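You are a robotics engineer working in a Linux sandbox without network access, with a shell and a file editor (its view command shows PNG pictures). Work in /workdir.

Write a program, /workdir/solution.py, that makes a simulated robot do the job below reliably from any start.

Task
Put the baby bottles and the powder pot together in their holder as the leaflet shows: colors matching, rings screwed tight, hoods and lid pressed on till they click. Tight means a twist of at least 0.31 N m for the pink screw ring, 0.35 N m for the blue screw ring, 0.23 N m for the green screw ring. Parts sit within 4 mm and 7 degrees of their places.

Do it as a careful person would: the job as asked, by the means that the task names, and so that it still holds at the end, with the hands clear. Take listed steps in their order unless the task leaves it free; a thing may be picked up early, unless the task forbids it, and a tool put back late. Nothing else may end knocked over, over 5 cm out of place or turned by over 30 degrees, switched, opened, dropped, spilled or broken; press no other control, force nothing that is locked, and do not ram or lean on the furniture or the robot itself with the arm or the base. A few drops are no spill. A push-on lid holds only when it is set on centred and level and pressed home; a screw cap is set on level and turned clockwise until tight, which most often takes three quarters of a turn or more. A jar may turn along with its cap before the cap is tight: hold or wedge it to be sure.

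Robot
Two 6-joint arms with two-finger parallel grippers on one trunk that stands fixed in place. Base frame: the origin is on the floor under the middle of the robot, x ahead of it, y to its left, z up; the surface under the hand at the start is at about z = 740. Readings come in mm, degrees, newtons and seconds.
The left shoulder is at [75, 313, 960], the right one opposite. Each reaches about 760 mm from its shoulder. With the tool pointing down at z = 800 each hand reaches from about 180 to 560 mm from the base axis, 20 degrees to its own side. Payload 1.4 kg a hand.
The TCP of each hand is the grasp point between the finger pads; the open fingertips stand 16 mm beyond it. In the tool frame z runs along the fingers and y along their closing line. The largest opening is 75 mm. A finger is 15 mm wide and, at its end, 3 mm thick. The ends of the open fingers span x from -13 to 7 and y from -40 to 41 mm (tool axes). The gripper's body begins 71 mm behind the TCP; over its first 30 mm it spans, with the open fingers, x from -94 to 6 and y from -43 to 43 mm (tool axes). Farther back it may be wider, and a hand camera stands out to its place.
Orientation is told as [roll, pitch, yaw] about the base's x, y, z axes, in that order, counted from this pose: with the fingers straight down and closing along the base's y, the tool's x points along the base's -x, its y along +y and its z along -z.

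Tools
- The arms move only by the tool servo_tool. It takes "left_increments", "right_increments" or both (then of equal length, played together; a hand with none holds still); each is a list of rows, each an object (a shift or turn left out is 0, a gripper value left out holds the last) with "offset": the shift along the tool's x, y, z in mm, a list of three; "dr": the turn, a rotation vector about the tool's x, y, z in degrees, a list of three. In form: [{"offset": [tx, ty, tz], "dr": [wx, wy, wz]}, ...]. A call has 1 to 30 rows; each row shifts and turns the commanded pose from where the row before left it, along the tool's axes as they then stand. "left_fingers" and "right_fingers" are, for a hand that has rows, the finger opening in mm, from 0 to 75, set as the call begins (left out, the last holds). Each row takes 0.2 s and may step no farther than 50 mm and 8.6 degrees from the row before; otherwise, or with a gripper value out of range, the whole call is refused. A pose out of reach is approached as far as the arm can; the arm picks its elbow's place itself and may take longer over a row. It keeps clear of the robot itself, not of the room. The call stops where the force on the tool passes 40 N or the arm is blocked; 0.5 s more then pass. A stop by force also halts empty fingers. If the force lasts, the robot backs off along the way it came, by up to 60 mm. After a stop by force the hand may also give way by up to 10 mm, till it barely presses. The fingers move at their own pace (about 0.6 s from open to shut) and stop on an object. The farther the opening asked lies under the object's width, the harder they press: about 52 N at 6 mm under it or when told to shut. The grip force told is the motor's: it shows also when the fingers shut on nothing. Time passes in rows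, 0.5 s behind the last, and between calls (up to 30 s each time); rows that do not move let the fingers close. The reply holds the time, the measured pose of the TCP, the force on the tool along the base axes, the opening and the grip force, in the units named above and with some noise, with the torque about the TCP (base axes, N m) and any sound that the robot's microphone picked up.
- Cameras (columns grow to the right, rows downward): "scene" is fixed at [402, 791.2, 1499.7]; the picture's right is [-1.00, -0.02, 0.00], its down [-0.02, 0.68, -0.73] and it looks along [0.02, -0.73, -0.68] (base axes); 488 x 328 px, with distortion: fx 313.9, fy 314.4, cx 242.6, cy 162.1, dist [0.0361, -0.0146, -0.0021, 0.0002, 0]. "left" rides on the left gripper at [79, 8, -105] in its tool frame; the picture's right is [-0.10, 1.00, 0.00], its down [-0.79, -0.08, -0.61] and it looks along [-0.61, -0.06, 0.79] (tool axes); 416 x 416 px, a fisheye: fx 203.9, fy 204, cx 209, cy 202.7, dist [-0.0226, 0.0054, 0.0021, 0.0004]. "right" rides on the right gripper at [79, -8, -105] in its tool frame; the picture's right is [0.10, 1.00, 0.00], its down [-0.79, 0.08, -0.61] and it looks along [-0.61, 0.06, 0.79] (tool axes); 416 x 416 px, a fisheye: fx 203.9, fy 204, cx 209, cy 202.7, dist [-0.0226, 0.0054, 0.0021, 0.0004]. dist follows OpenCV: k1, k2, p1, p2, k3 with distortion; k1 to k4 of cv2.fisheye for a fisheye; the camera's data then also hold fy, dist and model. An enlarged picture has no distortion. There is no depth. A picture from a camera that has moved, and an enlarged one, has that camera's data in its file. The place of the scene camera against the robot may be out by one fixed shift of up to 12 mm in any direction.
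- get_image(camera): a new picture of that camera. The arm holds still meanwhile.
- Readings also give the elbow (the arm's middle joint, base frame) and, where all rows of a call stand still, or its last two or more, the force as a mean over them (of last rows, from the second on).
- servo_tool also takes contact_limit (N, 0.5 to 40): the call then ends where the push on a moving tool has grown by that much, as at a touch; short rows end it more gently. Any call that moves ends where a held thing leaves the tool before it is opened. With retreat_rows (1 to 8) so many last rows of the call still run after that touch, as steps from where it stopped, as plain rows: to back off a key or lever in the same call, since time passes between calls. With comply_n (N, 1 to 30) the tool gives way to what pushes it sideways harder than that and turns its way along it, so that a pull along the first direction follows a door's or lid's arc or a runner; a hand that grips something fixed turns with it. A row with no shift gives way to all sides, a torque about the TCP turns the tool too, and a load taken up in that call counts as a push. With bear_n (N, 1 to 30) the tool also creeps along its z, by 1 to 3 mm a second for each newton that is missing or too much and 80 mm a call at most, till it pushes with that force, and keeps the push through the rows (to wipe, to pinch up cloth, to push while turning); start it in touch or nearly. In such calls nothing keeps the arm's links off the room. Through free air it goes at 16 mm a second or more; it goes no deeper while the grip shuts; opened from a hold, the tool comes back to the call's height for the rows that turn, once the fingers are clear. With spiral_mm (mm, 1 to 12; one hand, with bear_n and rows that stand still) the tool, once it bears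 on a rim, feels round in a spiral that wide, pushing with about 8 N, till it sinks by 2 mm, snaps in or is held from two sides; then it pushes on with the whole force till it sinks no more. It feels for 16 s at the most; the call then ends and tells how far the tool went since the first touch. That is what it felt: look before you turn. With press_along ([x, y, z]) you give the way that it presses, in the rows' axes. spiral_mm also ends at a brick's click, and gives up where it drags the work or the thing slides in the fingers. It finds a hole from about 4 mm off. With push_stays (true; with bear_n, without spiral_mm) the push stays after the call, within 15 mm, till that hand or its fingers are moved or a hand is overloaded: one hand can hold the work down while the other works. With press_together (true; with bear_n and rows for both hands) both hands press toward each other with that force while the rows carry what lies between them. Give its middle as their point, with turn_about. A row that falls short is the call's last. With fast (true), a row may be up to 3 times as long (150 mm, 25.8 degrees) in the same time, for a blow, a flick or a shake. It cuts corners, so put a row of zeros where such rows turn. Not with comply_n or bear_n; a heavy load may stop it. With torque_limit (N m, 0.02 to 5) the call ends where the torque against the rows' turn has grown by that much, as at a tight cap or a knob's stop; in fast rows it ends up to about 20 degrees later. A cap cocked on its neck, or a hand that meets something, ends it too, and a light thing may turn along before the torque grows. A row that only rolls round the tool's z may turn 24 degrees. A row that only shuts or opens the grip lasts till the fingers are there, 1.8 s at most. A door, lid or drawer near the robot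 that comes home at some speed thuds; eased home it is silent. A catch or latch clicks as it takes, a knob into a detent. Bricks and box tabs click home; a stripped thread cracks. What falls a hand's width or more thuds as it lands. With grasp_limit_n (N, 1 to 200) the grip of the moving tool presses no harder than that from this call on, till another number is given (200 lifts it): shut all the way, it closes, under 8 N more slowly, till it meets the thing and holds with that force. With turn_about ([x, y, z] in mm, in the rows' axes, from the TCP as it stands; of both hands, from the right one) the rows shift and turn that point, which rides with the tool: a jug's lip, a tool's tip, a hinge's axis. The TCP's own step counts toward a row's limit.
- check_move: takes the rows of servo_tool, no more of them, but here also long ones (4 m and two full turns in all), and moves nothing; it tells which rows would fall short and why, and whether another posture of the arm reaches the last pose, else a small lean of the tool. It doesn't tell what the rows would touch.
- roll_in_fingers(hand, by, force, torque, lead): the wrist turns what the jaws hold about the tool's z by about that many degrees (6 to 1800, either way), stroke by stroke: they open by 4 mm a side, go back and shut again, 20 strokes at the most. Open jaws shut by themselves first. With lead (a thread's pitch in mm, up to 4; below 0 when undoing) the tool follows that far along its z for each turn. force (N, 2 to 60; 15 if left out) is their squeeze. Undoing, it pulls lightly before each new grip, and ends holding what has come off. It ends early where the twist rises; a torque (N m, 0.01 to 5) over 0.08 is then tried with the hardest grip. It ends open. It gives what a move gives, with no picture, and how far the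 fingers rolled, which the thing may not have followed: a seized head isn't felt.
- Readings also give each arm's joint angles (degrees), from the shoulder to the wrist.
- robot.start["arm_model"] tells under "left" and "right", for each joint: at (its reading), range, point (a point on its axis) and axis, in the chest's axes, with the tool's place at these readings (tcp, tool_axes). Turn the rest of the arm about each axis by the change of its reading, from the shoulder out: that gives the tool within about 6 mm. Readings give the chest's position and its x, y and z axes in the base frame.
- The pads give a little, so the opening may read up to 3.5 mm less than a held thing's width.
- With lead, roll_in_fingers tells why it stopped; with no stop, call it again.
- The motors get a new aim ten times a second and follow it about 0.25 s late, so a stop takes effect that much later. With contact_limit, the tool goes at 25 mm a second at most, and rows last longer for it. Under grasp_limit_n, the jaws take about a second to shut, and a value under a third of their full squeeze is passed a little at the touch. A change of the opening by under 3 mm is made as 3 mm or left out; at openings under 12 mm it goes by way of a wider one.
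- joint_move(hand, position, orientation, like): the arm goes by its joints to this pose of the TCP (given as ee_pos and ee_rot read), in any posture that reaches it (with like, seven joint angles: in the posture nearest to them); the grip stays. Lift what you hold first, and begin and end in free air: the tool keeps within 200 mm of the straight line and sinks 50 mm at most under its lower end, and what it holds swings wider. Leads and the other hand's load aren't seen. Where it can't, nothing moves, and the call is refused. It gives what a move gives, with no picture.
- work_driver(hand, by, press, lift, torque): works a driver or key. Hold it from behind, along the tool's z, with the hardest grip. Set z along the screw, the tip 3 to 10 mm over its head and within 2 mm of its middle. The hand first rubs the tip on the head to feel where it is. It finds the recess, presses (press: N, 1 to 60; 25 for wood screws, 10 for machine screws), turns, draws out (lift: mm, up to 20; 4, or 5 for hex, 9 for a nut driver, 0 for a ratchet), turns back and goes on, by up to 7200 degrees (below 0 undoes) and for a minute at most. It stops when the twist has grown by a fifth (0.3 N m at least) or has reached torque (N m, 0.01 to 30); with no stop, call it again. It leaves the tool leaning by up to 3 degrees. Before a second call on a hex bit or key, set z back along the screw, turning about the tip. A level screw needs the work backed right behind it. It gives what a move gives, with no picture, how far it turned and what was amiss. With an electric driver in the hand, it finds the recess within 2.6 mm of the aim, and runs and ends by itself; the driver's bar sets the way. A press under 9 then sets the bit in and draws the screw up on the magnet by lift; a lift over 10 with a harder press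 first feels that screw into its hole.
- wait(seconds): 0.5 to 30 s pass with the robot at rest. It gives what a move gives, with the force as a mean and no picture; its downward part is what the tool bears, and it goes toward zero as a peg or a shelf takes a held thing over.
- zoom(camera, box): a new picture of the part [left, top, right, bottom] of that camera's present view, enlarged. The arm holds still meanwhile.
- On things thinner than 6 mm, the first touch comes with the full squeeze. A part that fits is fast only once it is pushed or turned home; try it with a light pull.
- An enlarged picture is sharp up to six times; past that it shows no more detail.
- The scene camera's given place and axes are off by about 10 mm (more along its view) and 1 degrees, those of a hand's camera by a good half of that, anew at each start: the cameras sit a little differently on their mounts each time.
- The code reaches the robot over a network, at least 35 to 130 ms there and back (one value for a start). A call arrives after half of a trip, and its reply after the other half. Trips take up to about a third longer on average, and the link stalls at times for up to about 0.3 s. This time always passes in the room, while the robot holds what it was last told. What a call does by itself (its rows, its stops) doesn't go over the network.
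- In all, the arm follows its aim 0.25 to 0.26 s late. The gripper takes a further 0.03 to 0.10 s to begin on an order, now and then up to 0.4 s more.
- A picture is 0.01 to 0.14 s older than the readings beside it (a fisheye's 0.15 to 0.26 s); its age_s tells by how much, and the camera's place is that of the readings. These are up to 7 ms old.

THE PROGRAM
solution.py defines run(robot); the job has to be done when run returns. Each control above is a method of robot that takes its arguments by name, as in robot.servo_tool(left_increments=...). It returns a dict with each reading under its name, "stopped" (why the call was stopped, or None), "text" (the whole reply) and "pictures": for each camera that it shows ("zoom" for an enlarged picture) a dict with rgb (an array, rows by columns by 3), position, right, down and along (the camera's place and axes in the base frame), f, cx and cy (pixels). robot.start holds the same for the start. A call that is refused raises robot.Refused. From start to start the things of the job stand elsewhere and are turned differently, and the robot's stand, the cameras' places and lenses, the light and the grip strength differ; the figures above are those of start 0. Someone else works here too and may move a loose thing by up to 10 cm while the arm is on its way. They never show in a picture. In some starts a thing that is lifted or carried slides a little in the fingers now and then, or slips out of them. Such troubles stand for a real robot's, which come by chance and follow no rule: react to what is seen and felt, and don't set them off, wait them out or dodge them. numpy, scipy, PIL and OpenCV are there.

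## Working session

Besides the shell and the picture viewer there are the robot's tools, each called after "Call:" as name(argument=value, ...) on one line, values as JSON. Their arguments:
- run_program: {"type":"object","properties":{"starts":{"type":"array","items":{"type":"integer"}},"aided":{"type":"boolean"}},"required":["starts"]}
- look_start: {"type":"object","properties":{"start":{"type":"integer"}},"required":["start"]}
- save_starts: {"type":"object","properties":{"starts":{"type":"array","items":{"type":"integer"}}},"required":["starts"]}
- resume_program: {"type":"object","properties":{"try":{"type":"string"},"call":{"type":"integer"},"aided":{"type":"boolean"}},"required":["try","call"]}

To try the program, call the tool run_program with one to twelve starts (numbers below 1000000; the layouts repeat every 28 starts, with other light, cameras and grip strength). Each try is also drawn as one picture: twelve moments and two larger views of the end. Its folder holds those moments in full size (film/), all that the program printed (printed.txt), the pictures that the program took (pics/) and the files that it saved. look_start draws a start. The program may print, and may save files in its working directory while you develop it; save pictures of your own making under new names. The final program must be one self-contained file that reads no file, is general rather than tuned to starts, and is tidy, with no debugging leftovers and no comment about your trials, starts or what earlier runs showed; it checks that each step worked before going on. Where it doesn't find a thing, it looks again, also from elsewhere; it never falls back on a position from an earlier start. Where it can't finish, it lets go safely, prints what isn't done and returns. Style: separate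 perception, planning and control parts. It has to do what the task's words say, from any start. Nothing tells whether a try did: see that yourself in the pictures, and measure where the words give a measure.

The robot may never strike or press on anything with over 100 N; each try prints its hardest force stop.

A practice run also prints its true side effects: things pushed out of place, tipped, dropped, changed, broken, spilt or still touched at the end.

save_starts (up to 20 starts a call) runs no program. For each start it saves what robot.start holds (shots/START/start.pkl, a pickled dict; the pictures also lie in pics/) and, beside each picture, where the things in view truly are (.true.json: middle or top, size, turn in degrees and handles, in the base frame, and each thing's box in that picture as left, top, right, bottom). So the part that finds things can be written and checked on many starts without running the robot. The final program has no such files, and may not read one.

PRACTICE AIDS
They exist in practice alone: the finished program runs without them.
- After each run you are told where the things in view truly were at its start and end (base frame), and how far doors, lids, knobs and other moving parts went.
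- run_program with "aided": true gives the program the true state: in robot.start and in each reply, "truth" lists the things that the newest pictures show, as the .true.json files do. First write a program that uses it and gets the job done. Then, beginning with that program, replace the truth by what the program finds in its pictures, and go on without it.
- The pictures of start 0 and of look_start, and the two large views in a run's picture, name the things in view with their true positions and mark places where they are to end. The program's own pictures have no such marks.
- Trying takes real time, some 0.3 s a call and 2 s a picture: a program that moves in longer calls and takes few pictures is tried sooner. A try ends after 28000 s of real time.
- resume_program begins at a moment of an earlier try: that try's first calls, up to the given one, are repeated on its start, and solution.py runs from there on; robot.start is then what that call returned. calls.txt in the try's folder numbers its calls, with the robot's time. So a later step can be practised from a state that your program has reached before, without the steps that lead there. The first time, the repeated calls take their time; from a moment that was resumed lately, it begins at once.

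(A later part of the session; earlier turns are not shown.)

```bash
cd /workdir; wc -l src/*.py; cat src/j_job.py
```

```text
   205 src/a_geometry.py
   243 src/b_models.py
   287 src/c_vision.py
    93 src/d_calibration.py
   208 src/e_search.py
   119 src/f_room.py
   135 src/g_closeup.py
   453 src/h_plan.py
   207 src/i_control.py
   533 src/j_job.py
  2483 total


# =============================================================================
# The job
# =============================================================================

# Where a hand looks from in a survey: its bearing and reach from the arm's base, its height, lean and roll.
SURVEY = ((0, 260, 1000, 8, 0), (20, 250, 1000, 8, 70), (35, 300, 1015, 14, 0), (22, 470, 1025, 24, -70),
          (15, 470, 1025, 24, 80), (0, 460, 1025, 20, 0), (-15, 470, 1025, 24, -80), (-22, 470, 1025, 24, 70),
          (-35, 300, 1015, 14, 0), (-20, 250, 1000, 8, -70))
FINGER_REGION = [95, 115, 325, 345]
TIGHT = {"pink": 0.31, "blue": 0.35, "green": 0.23}
TORQUE_MARGIN = 0.2   # for the joints' friction, which shows in the reading
PUSH_ON = ("hood", "lid")
SOFT = ("teat", "hood")
ATTEMPTS = 5
MOST_STEPS = 110


def survey_joints(hand, bearing, reach, height, lean, roll):
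    position = flat(arm_base(hand)) + reach * direction(bearing) + height * Z
    return inverse_kinematics(hand, pose(position, tool_rotation(bearing, lean) @ about(2, roll)))


def parking_pose(hand):
    return pose([230.0, 470.0 * SIDE[hand], 1000.0], tool_rotation(35.0 * SIDE[hand], 0.0))


def attempt(action, *arguments):
    try:
        action(*arguments)
    except Mishap as mishap:
        print(f"{action.__name__.replace('_', ' ')}: {mishap}")


class Job:
    """Takes the leaflet's steps one by one, and looks at or feels the outcome of each.

    fast holds the rings that are tight and the hoods and lid that have clicked. unsure is set when things
    may lie elsewhere than is known; doubted are parts that may no longer be on their stacks.
    """

    def __init__(self, robot):
        self.body = Body(robot)
        self.arms = self.body.arms
        self.parts, self.doubted, self.fast = [], [], set()
        self.planner = self.hold = None
        self.failures, self.hops = Counter(), Counter()
        self.surveys, self.unsure, self.holder_set = 0, False, False

    # ----- Looking -----

    def fit_cameras(self):
        """Finds how the cameras sit on the hands, from pictures of the fingers."""
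        self.body.move({hand: [survey_joints(hand, *SURVEY[0])] for hand in SIDE})
        shots = {hand: [] for hand in SIDE}
        for opening in (WIDEST, 24.0):
            self.body.play(dict.fromkeys(SIDE, 3 * [pose()]), left_fingers=opening, right_fingers=opening)
            for hand, arm in self.arms.items():
                shots[hand].append((arm.enlarged(FINGER_REGION), arm.opening))
        for hand, arm in self.arms.items():
            arm.model.mount = fit_mount(arm.model.mount, shots[hand])

    def survey(self):
        """Wide pictures of the whole table, from other places each time."""
        pictures, swing, way = [], 5.0 * (self.surveys % 3 - 3 * (self.surveys % 3 == 2)), (-1) ** self.surveys
        self.surveys += 1
        for bearing, reach, height, lean, roll in SURVEY:
            routes = {hand: [survey_joints(hand, bearing + swing, reach, height, lean, way * roll)] for hand in SIDE}
            if self.body.move(routes, left_fingers=4, right_fingers=4) not in (None, FELL_SHORT):
                raise Mishap("an arm was stopped while looking round")
            pictures += [arm.picture() for arm in self.arms.values()]
        return pictures

    def take_stock(self):
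        pictures = [Picture(self.body.reply["pictures"][hand], arm) for hand, arm in self.arms.items()]
        self.fit_cameras()
        for picture in pictures:
            picture.locate()
        while lacking(self.parts) and self.surveys < 2 or not self.parts and self.surveys < 4:
            pictures += self.survey()
            found = take_stock(pictures)
            self.parts[:] = found if any(part.kind == "well" for part in found) else []
        if not self.parts:
            raise Mishap("the holder was not found")
        for part in self.parts:
            part.pose = grounded(part)
        models = {hand: arm.model for hand, arm in self.arms.items()}
        self.planner = Planner(models, Room(pictures, self.parts), self.parts)

    def look_round(self):
        """Looks over the whole table again for parts that have moved or fallen."""
        for arm in self.arms.values():
            self.park(arm)
        pictures = self.survey()
        for picture in pictures:
            review(picture, self.parts, [])
        for part in [p for p in self.parts if p.loose]:
            if len(cross_check(pictures, [part], self.planner.others(part))) < 2:
                self.parts.remove(part)
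        known = [part for part in self.parts if part not in self.doubted]
        for part in seek(pictures, lacking(known), known, True):
            if any(length(flat(p.centre - part.centre)) < 20 for p in self.doubted):
                continue
            if (part.kind, part.colour) not in lacking(self.parts):
                self.parts.remove(next(p for p in self.doubted if p.name == part.name and p in self.parts))
            self.parts.append(part.at(grounded(part)))
        self.unsure, self.doubted = False, []

    def glance(self, arm):
        """Follows what has moved within the hand's view; tells how far the holder has."""
        carried = self.carried()
        before = np.array([well.foot for well in self.planner.wells])
        review(arm.picture(), self.parts, carried)
        moved = length(np.array([well.foot for well in self.planner.wells]) - before).max()
        self.holder_set &= moved < 30
        return moved

    def carried(self):
        """The parts in the hand, with their poses brought up to date."""
        if self.hold is None:
            return []
        load = self.planner.moving_with(self.hold.part)
        shift_all(load, self.arms[self.hold.hand].tool @ self.hold.inside @ inverse(self.hold.part.pose))
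        return load

    def look_at(self, arm, part):
        """The part as it is seen from close by."""
        sighting = judge(arm.close_up([part], 16), part, 12.0, self.planner.others(part), 2.0)
        if sighting.score < 0.35:
            self.unsure = True
            raise Mishap("it is not where it was seen before")
        return sighting.part

    def look_at_held(self, arm):
        hold = self.hold
        self.carried()
        found, score = fit_held(arm.close_up([hold.part], 12), hold.part, self.planner.others(hold.part))
        if score > 0.3:
            hold.inside = inverse(arm.tool) @ found.pose

    def look_at_stack(self, arm, stack):
        """Where a stack's foot is, as it is seen from close by; None if it is not seen."""
        self.carried()
        shown = stack if stack[-1].kind in ("well", "bottle") else stack[1:]
        picture, others = arm.close_up(shown, 12), self.planner.others(*shown)
        fit = fit_parts(picture, shown, 10.0, (10, 10, 2.0), 0.0, others)
        top = shown[-1].at(fit.motion @ shown[-1].pose)
        there = top.kind in ("well", "bottle") or overlap(picture, top, others) > 0.3
        return apply(fit.motion, stack[0].foot) if fit.quality > 0.25 and there else None

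    def doubt(self, stack):
        self.unsure, self.doubted = True, stack[1:]
        return Mishap(f"the {stack[-1].name} is not where it was seen before")

    # ----- Moving -----

    def park(self, arm):
        if length((arm.tool - parking_pose(arm.hand))[:3, 3]) > 25:
            self.follow(arm, parking_pose(arm.hand), arm.opening)

    def travel(self, arm, tool, opening=None):
        """Takes the tool through the air to a pose, with the other arm out of the way."""
        for other in self.arms.values():
            if other is not arm:
                self.park(other)
        self.follow(arm, tool, opening)

    def follow(self, arm, tool, opening):
        hold = self.hold if self.hold and self.hold.hand == arm.hand else None
        obstacles = self.planner.others(*self.carried()) if hold else self.parts
        upright = hold.inside[:3, 2] if hold and hold.part.axis[2] > 0.9 and hold.part.kind != "vent" else None
        route = self.planner.route(arm.hand, arm.q, arm.model.joints(tool), max(opening or 0, arm.opening), obstacles,
                                   hold.skin if hold else np.zeros((0, 3)), upright)
        fingers = {} if hold else {arm.hand + "_fingers": float(np.clip(opening, 0, WIDEST))}
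        self.check(arm, arm.move(route, 30.0 if hold else 42.0, **fingers))

    def check(self, arm, stopped=None):
        """Makes sure that a move has met nothing and that the hand still holds what it held."""
        if self.hold and self.hold.hand == arm.hand and arm.opening < 0.5 * self.hold.handling.width:
            self.carried()
            self.hold.part.pose = self.hold.origin
            self.hold, self.unsure = None, True
            raise Mishap("it slipped out of the fingers")
        if stopped:
            self.unsure = True
            raise Mishap(f"the {arm.hand} arm was stopped")

    def rise(self, arm, height, **options):
        """Takes the tool straight up or down, as far as the arm reaches."""
        tools = shifted(arm.tool, np.linspace(0, height, 6)[:, None] * Z)
        reached = np.flatnonzero(joint_room(arm.model.joints(tools)) > -1)
        if len(reached) and reached[-1]:
            stopped = arm.line(tools[reached[-1]], **options)
            self.check(arm, None if options else stopped)

    def release(self, arm, height):
        opening = self.hold.handling.opening
        self.hold = None
        arm.open(opening)
        self.rise(arm, height)

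    # ----- Taking and setting down -----

    def take(self, arm, carry):
        """Grips a part and lifts it. Tells False, with nothing touched, if things have moved since the plan."""
        part, handling, height = carry.part, carry.handling, approach_height(carry.part)
        planned = part.frame @ carry.grasp
        self.travel(arm, shifted(planned, height * Z), handling.opening)
        self.glance(arm)
        if length((part.frame @ carry.grasp - planned)[:3, 3]) > 30:
            return False
        seen = self.look_at(arm, part)
        shift_all(self.planner.moving_with(part), grounded(seen) @ inverse(part.pose))
        if not self.planner.still_fits(carry):
            return False
        tool = seen.frame @ carry.grasp
        self.check(arm, arm.line(shifted(tool, 0.7 * height * Z), tool, speed=14.0))
        if length((arm.tool - tool)[:3, 3]) > 7:
            raise Mishap("the hand does not get to it")
        arm.centre(np.zeros(3), tool[:3, 3], 1.8)
        arm.shut(handling.force)
        if abs(arm.opening - handling.width) > (8 if part.kind in SOFT else 4):
            arm.open(handling.opening)
            self.rise(arm, height)
            raise Mishap("the fingers did not get hold of it")
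        inside = inverse(arm.tool) @ seen.frame
        inside = shifted(inside, -(inverse(arm.tool) @ tool)[1, 3] * Y)
        self.hold = Hold(arm.hand, part, handling, inside, inside, part.pose)
        self.rise(arm, height)
        return True

    def lay_down(self, arm, end):
        """Puts what the hand holds on the table."""
        hold = self.hold
        self.check(arm, arm.line(shifted(end, 25 * Z), shifted(end, 2.5 * Z), speed=12.0))
        if hold.handling.force > 24:
            arm.bear(4, 4 * [pose()])
        rest = hold.part.at(arm.tool @ hold.inside)
        rest.pose = shifted(rest.frame, (TABLE - rest.at(rest.frame).skin[:, 2].min()) * Z)
        shift_all(self.carried(), rest.pose @ inverse(hold.part.pose))
        self.release(arm, approach_height(rest))

    def relay(self, arm, goal):
        """Brings what the hand holds to a resting place."""
        for look in (True, False):
            end = self.planner.stance(self.hold, goal, arm.tool)
            if end is None:
                raise Mishap("there is no room to put it down")
            if look:
                self.travel(arm, shifted(end, 45 * Z))
                self.glance(arm)
                if goal.kind != "well":
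                    self.look_at_held(arm)
        self.travel(arm, shifted(end, 40 * Z))
        self.lay_down(arm, end)

    def seat_stance(self, arm, well):
        end = self.planner.stance(self.hold, self.hold.part.seated(well), arm.tool)
        if end is None:
            raise Mishap("its place can't be reached")
        return end

    def sight_seat(self, arm, well):
        """Looks at the held part and at its stack; tells the tool's pose at the seat and the seat's place."""
        hold, stack, tried = self.hold, self.planner.stack(well), []
        for _ in range(4):
            hover = shifted(self.seat_stance(arm, well), hold.handling.lift * Z)
            tried.append(self.planner.viewpoint(hold, hover, stack[-1], tried))
            self.travel(arm, tried[-1])
            if self.glance(arm) > 25:
                continue
            self.look_at_held(arm)
            foot = self.look_at_stack(arm, stack)
            if foot is not None:
                end = shifted(self.seat_stance(arm, well), foot - well.foot)
                return end, apply(end, hold.inside[:3, 3])
        raise self.doubt(stack)

    def lower_on(self, arm, end, seat):
        """Lowers the held part onto its seat; tells if it has got there."""
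        hold, handling, kind = self.hold, self.hold.handling, self.hold.part.kind
        self.travel(arm, shifted(end, handling.lift * Z))
        self.check(arm, arm.line(shifted(end, handling.gate * Z), speed=10.0))
        arm.centre(apply(hold.inside, hold.part.shape.centre * (kind == "vent")), seat, 1.0)
        touch = kind not in ("vent", "teat")
        arm.line(shifted(end, (1.0 + touch) * Z), speed=6.0, contact_limit=16)
        self.check(arm)
        if touch:
            arm.bear(5, 6 * [pose()])
            if (arm.tool @ hold.inside)[2, 3] > seat[2] + 4:
                arm.bear(8, 4 * [pose()], spiral_mm=4)
        else:
            self.look_at_held(arm)
        there = arm.tool @ hold.inside
        return there[2, 3] - seat[2] < (12.0 if kind in ("bottle", "pot") else 4.5) and angle_between(there[:3, 2], Z) < 12

    def press(self, arm, heard):
        """Presses down ever harder; tells if there has been a click since that many sounds were heard."""
        for force in (0, 16, 24, 30, 30):
            if force:
                arm.bear(force, 9 * [pose()])
            if any("snap" in sound or "click" in sound for sound in self.body.sounds[heard:]):
                return True
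        return False

    def seat(self, arm, well):
        """Sets what the hand holds in its place, and presses it home if it is a hood or the lid."""
        part, lift, heard = self.hold.part, self.hold.handling.lift, len(self.body.sounds)
        proud = self.hold.handling.early * (part.kind == "ring")
        for _ in range(3):
            end, seat = self.sight_seat(arm, well)
            if self.lower_on(arm, end, seat):
                break
            self.rise(arm, lift)
        else:
            raise Mishap("it does not go into its place")
        if part.kind in PUSH_ON and self.press(arm, heard):
            self.fast.add(part)
        part.pose, part.well = part.seated(well).pose, well
        self.release(arm, max(lift, 50.0))
        self.inspect(arm, part, flat(seat) + (part.foot[2] + proud) * Z)

    def inspect(self, arm, part, seat):
        """Makes sure that a part sits on its seat; one that does not counts as loose again."""
        expected = part.at(pose(seat))
        found, score = fit_seated(arm.close_up([expected], 16), expected, self.planner.others(part))
        miss = (found.centre - expected.centre) / (2.0 if part.kind == "vent" else 1.0)
        askew = angle_between(found.axis, Z) > (16 if part.kind == "vent" else 8)
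        if score > 0.35 and length(flat(miss)) < 6 and miss[2] < 7 and not askew:
            return
        self.fast.discard(part)
        self.hops[part] += 1
        part.pose, part.well = shifted(found.pose, flat(part.foot - seat)), None
        self.unsure |= score < 0.35
        raise Mishap("it does not sit right")

    def carry(self, carry):
        arm = self.arms[carry.hand]
        if not self.take(arm, carry):
            self.failures[carry.part.name] += 0.4
        elif carry.goal.well:
            self.seat(arm, carry.goal.well)
        else:
            self.hops[carry.part] += 1
            self.relay(arm, carry.goal)
            self.holder_set |= carry.part.kind == "well"

    # ----- Screwing and pressing -----

    def screw(self, arm, stroke):
        """One stroke: grips the ring and turns it under a push."""
        arm.shut(HANDLING["ring"].force)
        steps, _ = arm.steps(arm.model.joints(stroke[1:]), 47.0)
        self.check(arm, arm.bear(16, 4 * [pose()] + steps))
        arm.open(HANDLING["ring"].opening)

    def twist(self, arm, ring, axis, lean):
        """Leans the bottle till it jams in its well and twists the ring; tells if that took the torque asked for."""
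        arm.shut(59)
        upright = arm.tool
        foot, own_axis = apply(inverse(upright), ring.well.foot), upright[2, :3]
        arm.bear(9, 6 * [pose()])
        stopped = arm.swing(lean * axis @ upright[:3, :3], foot)
        wanted, turned_by, torque = TIGHT[ring.colour] + TORQUE_MARGIN, 0.0, 0.0
        while torque < wanted and turned_by < TWIST and not stopped:
            step = np.clip((wanted - torque) / 0.06, 2.0, 6.0)
            stopped = arm.swing(-step * own_axis, foot)
            turned_by, torque = turned_by + step, arm.torque(own_axis)
        arm.relax()
        spin = turn_vector(upright[:3, :3].T @ arm.tool[:3, :3]) @ own_axis
        arm.line(upright @ turned(pose(), turn(spin * own_axis), foot), speed=10.0)
        arm.open(HANDLING["ring"].opening)
        return torque >= wanted

    def tighten(self, ring):
        hand, stroke, *_ = self.planner.stroke(ring)
        arm, handling = self.arms[hand], HANDLING["ring"]
        self.travel(arm, shifted(stroke[0], handling.lift * Z), handling.opening)
        if self.glance(arm) > 20:
            return
        seen, score = fit_tilted(arm.close_up([ring], 12), ring.at(shifted(ring.pose, 4 * Z)),
                                 self.planner.others(ring), 10.0, (10, 10, 3), 0.0)
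        if score < 0.35:
            raise self.doubt(self.planner.stack(ring.well))
        _, stroke, grip, axis = self.planner.stroke(ring, [hand])
        stroke, grip = (shifted(tool, flat(seen.foot - ring.foot)) for tool in (stroke, grip))
        self.travel(arm, shifted(stroke[0], handling.lift * Z), handling.opening)
        self.check(arm, arm.line(stroke[0], speed=14.0))
        for count in range(int(np.ceil(700 / (10 * len(stroke) - 10)))):
            if count:
                self.check(arm, arm.move(arm.model.joints(stroke[::-1]), 47.0))
            self.screw(arm, stroke)
        self.rise(arm, handling.lift)
        self.travel(arm, shifted(grip, handling.lift * Z), handling.opening)
        for lean in WEDGE + np.array([0, 1, 2, 3]):
            self.check(arm, arm.line(grip, speed=14.0))
            if self.twist(arm, ring, axis, lean):
                self.fast.add(ring)
                break
        self.rise(arm, handling.lift)
        if ring not in self.fast:
            raise Mishap("it does not get tight")

    def press_home(self, part):
        """Presses on the top of a hood or lid that has not clicked yet; if that fails, it is to be set on anew."""
        hand, tool = self.planner.touch(part)
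        arm, heard = self.arms[hand], len(self.body.sounds)
        self.travel(arm, shifted(tool, 40 * Z), 0.0)
        if self.glance(arm) > 20:
            return
        seat = self.look_at_stack(arm, [part.well, part])
        if seat is None:
            raise self.doubt([part.well, part])
        tool = shifted(self.planner.touch(part)[1], flat(seat - part.well.foot))
        self.check(arm, arm.line(shifted(tool, 6 * Z), speed=12.0))
        clicked = self.press(arm, heard)
        self.rise(arm, 40.0)
        if not clicked:
            part.well = None
            raise Mishap("it does not click")
        self.fast.add(part)

    # ----- The steps in their order -----

    def done(self, part):
        return not part.loose and (part in self.fast or part.kind not in PUSH_ON + ("ring",))

    def next_part(self):
        """The first part in the leaflet's order that is not done and whose stack is ready for it."""
        ready = []
        for part in self.parts:
            if self.done(part) or self.failures[part.name] >= ATTEMPTS * KIT.count((part.kind, part.colour)):
                continue
            well = part.well or self.planner.well_for(part)
            below = [p for p in self.planner.stack(well)[1:] if p is not part and self.done(p)]
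            if len(below) == STACKS[well.colour].index(part.kind):
                ready.append(part)
        return min(ready, default=None,
                   key=lambda p: (STEPS.index(p.kind), p.loose, -self.hops[p], strain(p.centre).min()))

    def prepare(self):
        """The carry that has to come before the holder is filled, if there is one."""
        if any(part.well for part in self.parts) or self.failures["holder"] >= ATTEMPTS:
            self.planner.site = self.planner.wells
            return None
        carry = None if self.holder_set else self.planner.holder_carry()
        if carry is None:
            self.holder_set, self.planner.site = True, self.planner.wells
        return carry or self.planner.rescue()

    def step(self):
        """Takes the next step; tells False when there is none left."""
        name = "holder"
        for arm in self.arms.values():
            arm.command = None
        try:
            if self.unsure:
                self.look_round()
            carry = self.prepare()
            if carry is None:
                part = self.next_part()
                if part is None:
                    self.unsure = bool(lacking(self.parts)) and self.surveys < 6
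                    return self.unsure
                name = part.name
                if not part.loose:
                    (self.tighten if part.kind == "ring" else self.press_home)(part)
                    return True
                carry = self.planner.next_carry(part, self.hops[part])
            self.carry(carry)
        except Mishap as mishap:
            print(f"{name}: {mishap}")
            self.failures[name] += 1
            self.let_go()
        return True

    def put_away(self, arm):
        end = self.planner.refuge(self.hold, arm.tool)
        if end is None:
            raise Mishap("there is no room to put it down")
        self.travel(arm, shifted(end, 40 * Z))
        self.lay_down(arm, end)

    def put_aside(self, arm):
        """Takes what the hand holds, as it hangs there, over a free place and lowers it."""
        self.carried()
        for ways in itertools.islice(self.planner.resting_places(self.hold.part), 40):
            tool = shifted(arm.tool, flat(ways[0].centre - self.hold.part.centre)) if ways else None
            if ways and joint_room(arm.model.joints(tool)) > 5:
                self.travel(arm, tool)
                break
        self.put_down_here(arm)

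    def put_down_here(self, arm):
        """Lowers what the hand holds till it touches something."""
        self.rise(arm, TABLE - min(part.skin[:, 2].min() for part in self.carried()), contact_limit=8)
        self.unsure = True
        self.release(arm, 60.0)

    def withdraw(self, arm):
        self.hold = None
        if arm.tool[2, 3] < TABLE + 190:
            if arm.reading("grasp_force") > 2:
                arm.open(min(arm.opening + 14, WIDEST))
            self.rise(arm, 55.0)

    def let_go(self):
        """Puts down whatever a hand holds and takes the hands clear of the parts."""
        for remedy in (self.put_away, self.put_aside, self.put_down_here):
            if self.hold:
                attempt(remedy, self.arms[self.hold.hand])
        for arm in self.arms.values():
            attempt(self.withdraw, arm)

    def assemble(self):
        self.take_stock()
        for _ in range(MOST_STEPS):
            if not self.step():
                break
        for arm in self.arms.values():
            attempt(self.park, arm)

    def report(self):
        undone = [f"{colour} {kind} (not found)" for kind, colour in lacking(self.parts)]
        undone += [part.name for part in self.parts if not self.done(part)]
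        print("Not done: " + ", ".join(undone) if undone else "All parts are in their places, tight and clicked.")


def run(robot):
    job = Job(robot)
    attempt(job.assemble)
    job.report()
```

```bash
cd /workdir; cat src/h_plan.py
```

```text
# =============================================================================
# Planning
# =============================================================================

SPINS = np.arange(0.0, 360.0, 10.0)
BODY_FRONT = 115.0
BLOCKER_COST = 8.0
HOP_COST = 3.0
WEDGE = 14.0
TWIST = 40.0


@dataclass
class Handling:
    """How a kind of part is gripped and set in its place."""
    height: float   # of the grip on the part's axis
    depth: float    # of the grip beyond the TCP
    floor: float    # the height on the part that the fingertips stay over
    width: float
    opening: float
    force: float
    early: float    # how far over its last height it is let go
    gate: float     # how far over that it has to be centred
    lift: float     # how far over that it is clear of its stack
    ease: float     # the lean of the tool that begins to make setting it in place harder
    leans: tuple = ((-60, 70),)

    def __post_init__(self):
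        self.lean = np.concatenate([np.arange(low, high + 1, 2.5) for low, high in self.leans])
        lean = self.lean[:, None] + 0 * SPINS
        tip = (FINGERTIP - self.depth) * np.cos(np.radians(lean)) + 8.0 * np.abs(np.sin(np.radians(lean)))
        height = np.maximum(self.height, self.floor + tip)
        self.grasps = pose(height[..., None] * Z, tool_rotation(SPINS, lean)) @ pose(-self.depth * Z)


HANDLING = {
    "bottle": Handling(72.0, 8.0, 0.0, 51.3, 68, 40, 0.0, 30, 55, 28),
    "pot": Handling(40.0, 8.0, 30.0, 51.5, 68, 40, 0.0, 30, 55, 28),
    "vent": Handling(87.5, 8.0, 0.0, 33.5, 48, 22, 8.0, 9, 100, 40, ((-110, 135),)),
    "teat": Handling(9.0, 10.5, 6.0, 26.6, 44, 10, 0.0, 14, 40, 20),
    "ring": Handling(7.0, 10.5, 2.5, 51.3, 66, 45, 6.4, 16, 62, 18),
    "hood": Handling(24.0, 6.0, 10.0, 50.3, 66, 59, 0.0, 13, 56, 18),
    "lid": Handling(7.0, 10.5, 2.5, 51.3, 66, 59, 0.0, 13, 40, 18),
    "well": Handling(12.0, 8.0, 5.0, 63.7, 74, 59, 0.0, 0, 45, 45),
}
# Grips that only serve to bring a part out of a tight or a far place: a vent's tube, a ring's collar, a teat's tip.
SPARE_GRIPS = {
    "vent": Handling(48.0, 11.5, 0.0, 7.4, 24, 22, 0.0, 0, 0, 45, ((-135, -65), (82.5, 135))),
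    "ring": Handling(18.0, 12.5, 13.8, 43.0, 58, 25, 0.0, 0, 0, 45),
    "teat": Handling(29.0, 11.0, 0.0, 10.0, 32, 8, 0.0, 0, 0, 45),
}


class Mishap(Exception):
    """A step did not go as planned."""


@dataclass
class Carry:
    """One hand takes a part and sets it down. grasp is the tool in the part's frame, end the tool's last pose."""
    hand: str
    part: Part
    handling: Handling
    grasp: np.ndarray
    goal: Part
    end: np.ndarray
    cost: float


@dataclass
class Hold:
    """A part in a hand. inside is its pose in tool axes now, taken the same at first, origin its former pose."""
    hand: str
    part: Part
    handling: Handling
    inside: np.ndarray
    taken: np.ndarray
    origin: np.ndarray

    @property
    def skin(self):
        """The load's surface in tool axes; a well stands for the whole holder."""
        along_holder = WELL_OFFSETS - WELL_OFFSETS[WELL_ORDER.index(self.part.colour)] if self.part.kind == "well" else [0]
        return np.vstack([apply(self.inside, self.part.shape.skin + offset * X) for offset in along_holder])


def approach_height(part):
    """How far over its grasp the open fingers are clear of a part."""
    handling = HANDLING[part.kind]
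    if part.axis[2] < 0.9:
        return max(45.0, part.shape.radius + 36)
    return max(handling.lift, 45.0, part.shape.height - handling.height + 22)


def strain(points):
    """A quick guess, for each hand, of how awkward it is to work at points on the table."""
    radius = np.array([length(flat(points - arm_base(hand))) for hand in SIDE])
    return (np.maximum(radius - 440, 0) / 90) ** 2 + (np.maximum(290 - radius, 0) / 60) ** 2


def cheapest(costs):
    return min(own.min() for own in costs.values())


def longest_run(flags):
    """First index and length of the longest run of true flags round a circle."""
    twice = np.r_[flags, flags]
    return max(((i, int(np.argmin(np.r_[twice[i:i + len(flags)], False]))) for i in range(len(flags))),
               key=lambda run: run[1])


def paced(hand, route, speed):
    """Joint angles along a route, one set for each row of at most speed mm."""
    knots = np.linspace(0, len(route) - 1, 24 * (len(route) - 1) + 1)
    fine = np.stack([np.interp(knots, np.arange(len(route)), column) for column in route.T], 1)
    poses = forward(hand, fine)
    steps = inverse(poses[:-1]) @ poses[1:]
    cost = np.maximum(length(steps[:, :3, 3]), 6.0 * length(turn_vector(steps[:, :3, :3])))
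    done = np.r_[0, np.cumsum(cost + 1e-6)]
    count = int(np.ceil(done[-1] / speed))
    count += min(count - 1, 2)
    pace = np.minimum(np.minimum(np.arange(1, count + 1), np.arange(count, 0, -1)), 3.0)
    marks = np.cumsum(pace) / pace.sum() * done[-1]
    return np.stack([np.interp(marks, done, column) for column in fine.T], 1)


class Planner:
    """Chooses grasps, resting places and ways for the arms. site holds the wells as they are to stand."""

    def __init__(self, models, room, parts):
        self.models, self.room, self.parts = models, room, parts
        self.site = self.wells
        self.front = min(part.centre[0] for part in parts)

    @property
    def wells(self):
        return [part for part in self.parts if part.kind == "well"]

    def others(self, *parts):
        return [other for other in self.parts if other not in parts]

    def moving_with(self, part):
        return self.wells if part.kind == "well" else [part]

    def stack(self, well):
        return [well] + sorted((p for p in self.parts if p.well is well), key=lambda p: STEPS.index(p.kind))

    def later(self, part, well):
        """What will stand round a part when its turn comes."""
        step = STEPS.index(part.kind)
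        stacks = [Part(kind, own.colour, pose()).seated(own) for own in self.site for kind in STACKS[own.colour]
                  if STEPS.index(kind) < step + (own is not well)]
        return self.site + stacks + [p for p in self.others(part) if p.loose and STEPS.index(p.kind) >= step]

    def gaps(self, hand, q, opening, obstacles, load=np.zeros((0, 3))):
        """How far the arm and its load stay from the table, the robot's body, the room and each obstacle."""
        middles, radii = gripper_balls(hand, opening)
        tools, joints = self.models[hand].tool(q), arm_chain(hand, q)[1]
        forearm = joints[:, 3:4] + np.array([[0.0], [0.25], [0.5]]) * (joints[:, 2:3] - joints[:, 3:4])
        points = np.concatenate([forearm, apply(tools, np.vstack([middles, load]))], 1)
        radii = np.r_[np.full(3, 38.0), radii, np.zeros(len(load))]
        gaps = np.full((3 + len(obstacles), len(q)), 99.0)
        gaps[0] = (points[..., 2] - TABLE - radii).min(1)
        gaps[1] = (points[..., 0] - BODY_FRONT - radii)[:, 3:].min(1)
        gaps[2] = (self.room.distance(points) - radii).min(1)
        for row, part in zip(gaps[3:], obstacles):
            near = (length(points[:, ::3] - part.centre) < 150).any(1)
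            row[near] = (part.shape.distance(apply(inverse(part.pose), points[near])) - radii).min(1)
        return gaps

    def rate(self, hand, tools, lift, opening, obstacles, ease, grace=0.0):
        """The cost of working at each tool pose, coming down from lift mm above it; inf where that can't be.

        grace narrows the margins, so that a plan need not be given up for a small correction.
        """
        q, high = (self.models[hand].joints(shifted(tools, height * Z)) for height in (0.0, lift))
        room = np.minimum(joint_room(q), joint_room(high)) + grace / 2
        fit = (room > 2.5) & (np.minimum(q[..., 2], high[..., 2]) > 21 - grace) & (np.abs(tools[..., 2, 1]) < 0.65)
        costs = np.full(fit.shape, np.inf)
        if fit.any():
            q, gaps = q[fit], self.gaps(hand, q[fit], opening, obstacles) + grace
            price = np.r_[np.inf, np.inf, [BLOCKER_COST if part.loose else np.inf for part in obstacles]]
            costs[fit] = ((angle_between(tools[fit][:, :3, 2], -Z) / ease) ** 2 + 6 * tools[fit][:, 2, 1] ** 2
                          + 1.5 * ramp(room[fit], 14, 2) ** 2 + 2 * ramp(q[:, 2], 55, 21) ** 2
                          + 0.3 * (q[:, 5] / 90) ** 2 + 2 * (ramp(gaps[1:], 16, 2) ** 2).sum(0)
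                          + np.where(gaps[1:] < 2, price[:, None], 0).sum(0) + np.where(gaps[0] < 1.5, np.inf, 0))
        return costs

    def picks(self, part, obstacles, grips=HANDLING):
        """For each hand, the costs of taking the part or of setting it down there, by lean and spin."""
        handling = grips[part.kind]
        tools = part.frame @ handling.grasps
        if part.kind == "well":
            tools[:, SPINS % 180 != 90] = np.nan
        return {hand: self.rate(hand, tools, approach_height(part), handling.opening, obstacles, 45) for hand in SIDE}

    def seats(self, goal, obstacles):
        handling = HANDLING[goal.kind]
        tools = shifted(goal.frame @ handling.grasps, handling.early * Z)
        return {hand: self.rate(hand, tools, handling.lift, handling.opening, obstacles, handling.ease)
                for hand in SIDE}

    def still_fits(self, carry):
        """Whether a carry's grasp can be taken as things now stand."""
        part, opening = carry.part, carry.handling.opening
        obstacles = [p.at(p.pose, fixed=True) for p in self.others(*self.moving_with(part))]
        return np.isfinite(self.rate(carry.hand, (part.frame @ carry.grasp)[None], 30.0, opening, obstacles, 45, 3.0)[0])

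    def stance(self, hold, goal, now):
        """The tool pose that sets a held part down at its goal, not far from the pose now; None if there is none."""
        handling, spins = hold.handling, np.arange(0.0, 1 if goal.kind == "well" else 360, 5.0)
        tools = goal.frame @ pose(rotation=about(2, spins)) @ inverse(hold.inside)
        tips = apply(tools[0], gripper_balls(hold.hand, handling.width)[0])[:, 2].min()
        tools = shifted(tools, Z * (handling.early if goal.well else np.clip(TABLE + 2 - tips, 0, 8)))
        obstacles = [p.at(p.pose, fixed=True) for p in self.others(*self.moving_with(hold.part))]
        lift, ease = (handling.lift, handling.ease) if goal.well else (30.0, 45)
        costs = self.rate(hold.hand, tools, lift, handling.opening, obstacles, ease, 3.0)
        costs += angle_between(tools[:, :3, 0], now[:3, 0]) / 120
        return tools[costs.argmin()] if np.isfinite(costs.min()) else None

    def refuge(self, hold, now):
        """A tool pose that puts a held part back where it was, or else on a free place of the table."""
        part = hold.part.at(hold.origin)
        places = [[part]] if part.skin[:, 2].min() < TABLE + 12 else []
        if part.loose:
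            places += itertools.islice(self.resting_places(hold.part), 60)
        stances = (self.stance(replace(hold, inside=inside), rest, now)
                   for inside in (hold.inside, hold.taken) for ways in places for rest in ways)
        return next((tool for tool in stances if tool is not None), None)

    def touch(self, part):
        """The hand and the tool pose with which shut fingertips best rest on a part's top."""
        top = part.foot + part.shape.height * Z
        tools = pose(top, tool_rotation(SPINS, np.arange(0.0, 41.0, 5.0)[:, None])) @ pose(-FINGERTIP * Z)
        obstacles = [other for other in self.others(part) if other.well is not part.well]
        costs = {hand: self.rate(hand, tools, 30.0, 0.0, obstacles, 15) for hand in SIDE}
        hand = min(costs, key=lambda own: costs[own].min())
        if np.isinf(costs[hand].min()):
            raise Mishap("there is no room to press it")
        return hand, tools.reshape(-1, 4, 4)[costs[hand].argmin()]

    def viewpoint(self, hold, hover, top, tried):
        """A new tool pose near hover from which the camera looks down on a stack's top, past what the hand holds."""
        model, gripper = self.models[hold.hand], gripper_blocks(hold.handling.width)
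        offsets = [radius * direction(SPINS[::3]) + height * Z for radius, height in ((52, 5), (52, 40), (30, 40))]
        tools = shifted(hover, np.vstack(offsets + [5 * Z]))
        q, rim = model.joints(tools), top.centre + (top.shape.radius + 4) * direction(SPINS[::2])
        gaps = self.gaps(hold.hand, np.nan_to_num(q), hold.handling.width, self.others(hold.part), hold.skin).min(0)
        costs = 3 * ramp(joint_room(q), 8, 0) + 99 * (joint_room(q) < 0) + 20 * ramp(gaps, 16, 0) ** 2
        costs += sum(2.0 * (length((tools - tool)[:, :3, 3]) < 40) for tool in tried)
        for index, tool in enumerate(tools):
            camera = tool @ model.mount
            sight = top.centre - camera[:3, 3]
            bodies = [(block, tool) for block in gripper] + [(hold.part.shape, tool @ hold.inside)]
            costs[index] += (6 * occluded(camera[:3, 3], rim, bodies).mean() + (tool - hover)[2, 3] / 60
                             + ((angle_between(sight, -Z) - 14) / 22) ** 2 + (angle_between(sight, camera[:3, 2]) / 45) ** 4)
        return tools[costs.argmin()]

    @staticmethod
    def join(part, picks, goal, places, grips=HANDLING):
        """The best carry. Both ends share the lean; only for the holder they share the spin, too."""
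        handling, options = grips[part.kind], []
        for hand in SIDE:
            rest = places[hand] if part.kind == "well" else places[hand].min(1, keepdims=True)
            total = picks[hand] + rest
            lean, spin = np.unravel_index(total.argmin(), total.shape)
            last = spin if part.kind == "well" else places[hand][lean].argmin()
            end = shifted(goal.frame @ handling.grasps[lean, last], handling.early * Z * bool(goal.well))
            options.append(Carry(hand, part, handling, handling.grasps[lean, spin], goal, end, total[lean, spin]))
        return min(options, key=lambda carry: carry.cost)

    def resting_places(self, part, well=None, reserved=np.zeros((0, 3))):
        """Free places on the table for a part on its way to a well, the most promising first."""
        spots = np.array(box(np.arange(self.front, 620, 22.0), np.arange(-500, 501, 22.0), [TABLE]))
        taken = np.vstack([other.skin for other in self.others(part) + self.site] + [reserved])
        margin = np.minimum(length(flat(spots[:, None] - taken)).min(1), self.room.space(spots) + 6) - part.shape.reach
        promise = ((strain(part.centre)[:, None] + 0.4 * strain(spots)).min(0) + length(spots - part.centre) / 600
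                   + (strain((well or part).foot)[:, None] + strain(spots)).min(0) + 2 * ramp(margin, 70, 15) ** 2)
        promise[(margin < 18) | (length(flat(spots - part.centre)) < 45) & (part.kind != "vent")] = np.inf
        while np.isfinite(promise.min()):
            spot = spots[promise.argmin()]
            promise[length(spots - spot) < 40] = np.inf
            if part.kind != "vent":
                yield [part.at(pose(spot))]
                continue
            ways = [part.at(resting_pose(spot - 87 * direction(a), a, *USUAL_RESTS["vent"][0])) for a in SPINS[::2]]
            yield [way for way in ways if self.room.space(way.skin).min() > 10
                   and length(flat(way.skin[:, None] - taken)).min() > 14]

    def hop(self, part, reserved=np.zeros((0, 3))):
        """The carry to a resting place from which the part gets to its well best, at the cost of both."""
        well, others = self.well_for(part), self.others(part)
        grips, picks = HANDLING, self.picks(part, others)
        if part.kind in SPARE_GRIPS and cheapest(self.picks(part, others, SPARE_GRIPS)) + 3 < cheapest(picks):
            grips, picks = SPARE_GRIPS, self.picks(part, others, SPARE_GRIPS)
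        later, goal = self.later(part, well), part.seated(well)
        seats, options = self.seats(goal, later), []
        for ways in itertools.islice(self.resting_places(part, well, reserved), 50 * np.isfinite(cheapest(picks))):
            for rest in ways:
                carry = self.join(part, picks, rest, self.picks(rest, others, grips), grips)
                if np.isfinite(carry.cost):
                    carry.cost += min(self.join(rest, self.picks(rest, later), goal, seats).cost, 15.0)
                    options.append(carry)
            if len(options) >= (40 if part.kind == "vent" else 10):
                break
        return min(options, key=lambda carry: carry.cost, default=None)

    def well_for(self, part):
        """The well that a loose part is meant for: the one it is over, or else by its rank from right to left."""
        alike = sorted((p for p in self.parts if p.loose and p.name == part.name), key=lambda p: p.centre[1])
        filled = [p.well.colour for p in self.parts if p.kind == part.kind and p.well]
        wells = sorted((w for w in self.site if part.suits(w) and w.colour not in filled), key=lambda w: w.foot[1])
        under = [w for w in wells if length(flat(w.foot - part.centre)) < 22 and part.centre[2] > TABLE + 70]
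        return (under + [wells[alike.index(part)]])[0]

    def unblocked(self, carry, depth=0):
        """The carry itself or, where a loose part is in its way, the carry that takes that one aside."""
        if carry is None or not np.isfinite(carry.cost) or depth > 3:
            raise Mishap("there is no way to take it")
        obstacles = [part for part in self.others(carry.part) if part.loose]
        tools = np.array([carry.part.frame @ carry.grasp, carry.end])
        opening = carry.handling.opening
        gaps = self.gaps(carry.hand, self.models[carry.hand].joints(tools), opening, obstacles)[3:].min(1)
        if gaps.min(initial=99) >= 2:
            return carry
        blocker = obstacles[gaps.argmin()]
        reserved = apply(tools, gripper_balls(carry.hand, opening)[0]).reshape(-1, 3)
        return self.unblocked(self.hop(blocker, reserved), depth + 1)

    def next_carry(self, part, hops):
        """The next carry on a loose part's way into the holder; hops tells how many it has had."""
        well, others = self.well_for(part), self.others(part)
        picks, goal = self.picks(part, others), part.seated(well)
        carry = self.join(part, picks, goal, self.seats(goal, others))
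        if carry.cost > HOP_COST * (1 + hops) + cheapest(picks) or np.isinf(carry.cost):
            hop = self.hop(part)
            if hop and hop.cost + HOP_COST * (1 + hops) < carry.cost:
                carry = hop
        return self.unblocked(carry)

    def rescue(self):
        """A carry that brings out a part which could not be taken once the holder is filled, if there is one."""
        for part in (p for p in self.parts if p.loose):
            well = self.well_for(part)
            later = cheapest(self.picks(part, self.later(part, well)))
            if later > 5 and later > 2 + cheapest(self.picks(part, self.others(part))):
                return self.unblocked(self.hop(part))
        return None

    def site_costs(self, feet):
        """For holders whose wells stand at the given feet, a guess of what the job would cost."""
        radius = np.array([length(flat(feet - arm_base(hand))) for hand in SIDE])
        screwing = ((np.maximum(radius - 440, 0) / 45) ** 2 + (np.maximum(290 - radius, 0) / 30) ** 2).min(0)
        costs = screwing[:, :3].sum(1) + 3 * (ramp(self.room.distance(feet + 60 * Z), 130, 50) ** 2).sum(1)
        for part in (p for p in self.parts if p.loose):
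            there = strain(feet[:, WELL_ORDER.index(self.well_for(part).colour)])
            direct = (np.maximum(strain(part.centre)[:, None], there) + 2 * there).min(0)
            costs += np.minimum(direct, HOP_COST + strain(part.centre).min() + 2 * there.min(0))
            gap = length(flat(feet[:, :, None] - part.skin[::3])).min((1, 2)) - 50
            costs += HOP_COST * np.where(gap < 6, 1.0, 0.2 * ramp(gap, 50, 6))
        return costs

    def holder_carry(self):
        """Chooses where the holder is to stand and tells the next carry toward that; none if it stands well."""
        wells = self.site = self.wells
        poses = np.array(box(np.arange(self.front, 540, 15.0), np.arange(-300, 301, 20.0), np.arange(-180, 180, 10.0)))
        feet = flat(poses)[:, None] + WELL_OFFSETS[:, None] * direction(poses[:, 2:]) + wells[0].foot[2] * Z
        swing = np.abs(wrap(poses[:, 2] - heading(wells[0].pose[:3, 0])))
        keep = (self.room.space(feet).min(1) > 48) & (swing < 115) & (feet[..., 0].min(1) >= self.front)
        costs = self.site_costs(feet[keep]) + 2 * HOP_COST + swing[keep] / 60
        staying = self.site_costs(np.array([[well.foot for well in wells]]))[0]
        picks = {index: self.picks(wells[index], self.others(*wells)) for index in (1, 2)}
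        for place in poses[keep][np.argsort(costs)[:min(200, np.sum(costs < staying))]]:
            site = holder_wells(flat(place), place[2])
            in_way = [part for part in self.others(*wells)
                      if min(length(flat(part.skin - well.foot)).min() for well in site) < 56]
            rest = [part for part in self.others(*wells, *in_way)]
            carry = min((self.join(wells[i], picks[i], site[i], self.picks(site[i], rest)) for i in picks),
                        key=lambda option: option.cost)
            if np.isfinite(carry.cost):
                self.site = site
                if not in_way:
                    return self.unblocked(carry)
                return self.unblocked(self.hop(in_way[0]))
        return None

    @staticmethod
    def detours(start, goal):
        """Ways between two sets of joint angles, from the straight one to those that rise or draw the arm in."""
        up = np.array([0, -1, 0, 1, 0, 0])
        rises = sorted(itertools.product((0, 6, 13, 22), repeat=2), key=sum)
        for first, second in rises:
            yield [start + first * up, goal + second * up]
        for drawn_in in ([10, 90, 70], [-8, 85, 80]):
            for first, second in rises:
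                middle = [np.r_[q[0], drawn_in, 90, q[5]] for q in (start, goal)]
                yield [start + first * up, *middle, goal + second * up]

    def route(self, hand, start, goal, opening, obstacles, load, upright=None):
        """Joint angles on the clearest way through the air. upright is an axis of the tool that has to stay so."""
        model, best = self.models[hand], (-np.inf, None)
        for knots in self.detours(start, goal):
            knots = np.clip(knots, JOINT_MIN + 1, JOINT_MAX - 1)
            path = np.vstack([start, paced(hand, np.vstack([start, knots, goal]), 20.0)])
            tools = model.tool(path)
            if upright is not None:
                level = model.joints(turned(tools, align(tools[:, :3, :3] @ upright, Z), tools[:, :3, 3]))[1:-1]
                path[1:-1] = np.where(joint_room(level)[:, None] > 0, level, path[1:-1])
            gaps = self.gaps(hand, path, opening, obstacles, load)
            gone = np.r_[0, np.cumsum(length(np.diff(tools[:, :3, 3], axis=0)))]
            wanted = np.minimum(gaps[:, :1] + 0.1 * gone, gaps[:, -1:] + 0.1 * (gone[-1] - gone)).clip(max=25)
            score = (gaps - wanted).min() + 3
            if score > best[0] + 1:
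                best = (score, path[1:])
            if score >= 0:
                break
        return best[1]

    def stroke(self, ring, hands=SIDE):
        """The hand and the tool poses of the best clockwise stroke round a ring, and the ring's wedging grip."""
        handling, options = HANDLING["ring"], []
        tools = ring.frame @ handling.grasps[np.isin(handling.lean, np.arange(0, 46, 5))]
        obstacles = [part for part in self.others(ring) if part.well is not ring.well]
        for hand in hands:
            wedge = self.wedge(hand, ring, tools, obstacles)
            for row, costs in zip(tools, self.rate(hand, tools, 50.0, handling.opening, obstacles, 20)):
                first, count = longest_run(costs < min(costs.min() + 3, BLOCKER_COST))
                run = (first + np.arange(count))[::-1][:19] % len(SPINS)
                if count > 4 and np.isfinite(wedge[0]):
                    options.append((600 / (10 * len(run) - 10) + costs[run].mean() + wedge[0], hand, row[run], *wedge[1:]))
        if not options:
            raise Mishap("there is no room to turn it")
        return min(options, key=lambda option: option[0])[1:]

    def wedge(self, hand, ring, tools, obstacles):
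        """The cost of the best way to jam a bottle in its well, the grip on its ring and the axis to lean it about.

        It leans along the holder, so that this can't tip, and the fingers close that way, so that it can't swing.
        """
        foot, options, lengthwise = ring.well.foot, [], ring.well.pose[:3, 0]
        grips = tools[np.abs(wrap(2 * (heading(tools[..., :3, 1]) - heading(lengthwise) - TWIST / 2))) <= 30]
        upright = self.rate(hand, grips, 50.0, HANDLING["ring"].opening, obstacles, 25)
        for sign in (1, -1):
            axis, costs = sign * np.cross(Z, lengthwise), upright + 2.0 * (sign < 0)
            for twist in (0, -TWIST):
                leaning = turned(grips, turn(WEDGE * axis) @ about(2, twist), foot)
                q = self.models[hand].joints(leaning)
                gaps = self.gaps(hand, np.nan_to_num(q), HANDLING["ring"].width, obstacles).min(0)
                costs = costs + 3 * ramp(gaps, 6, -6) + ramp(joint_room(q), 12, 0) + np.where(joint_room(q) < 0, np.inf, 0)
            options.append((costs.min(), grips[costs.argmin()], axis))
        return min(options, key=lambda option: option[0])
```

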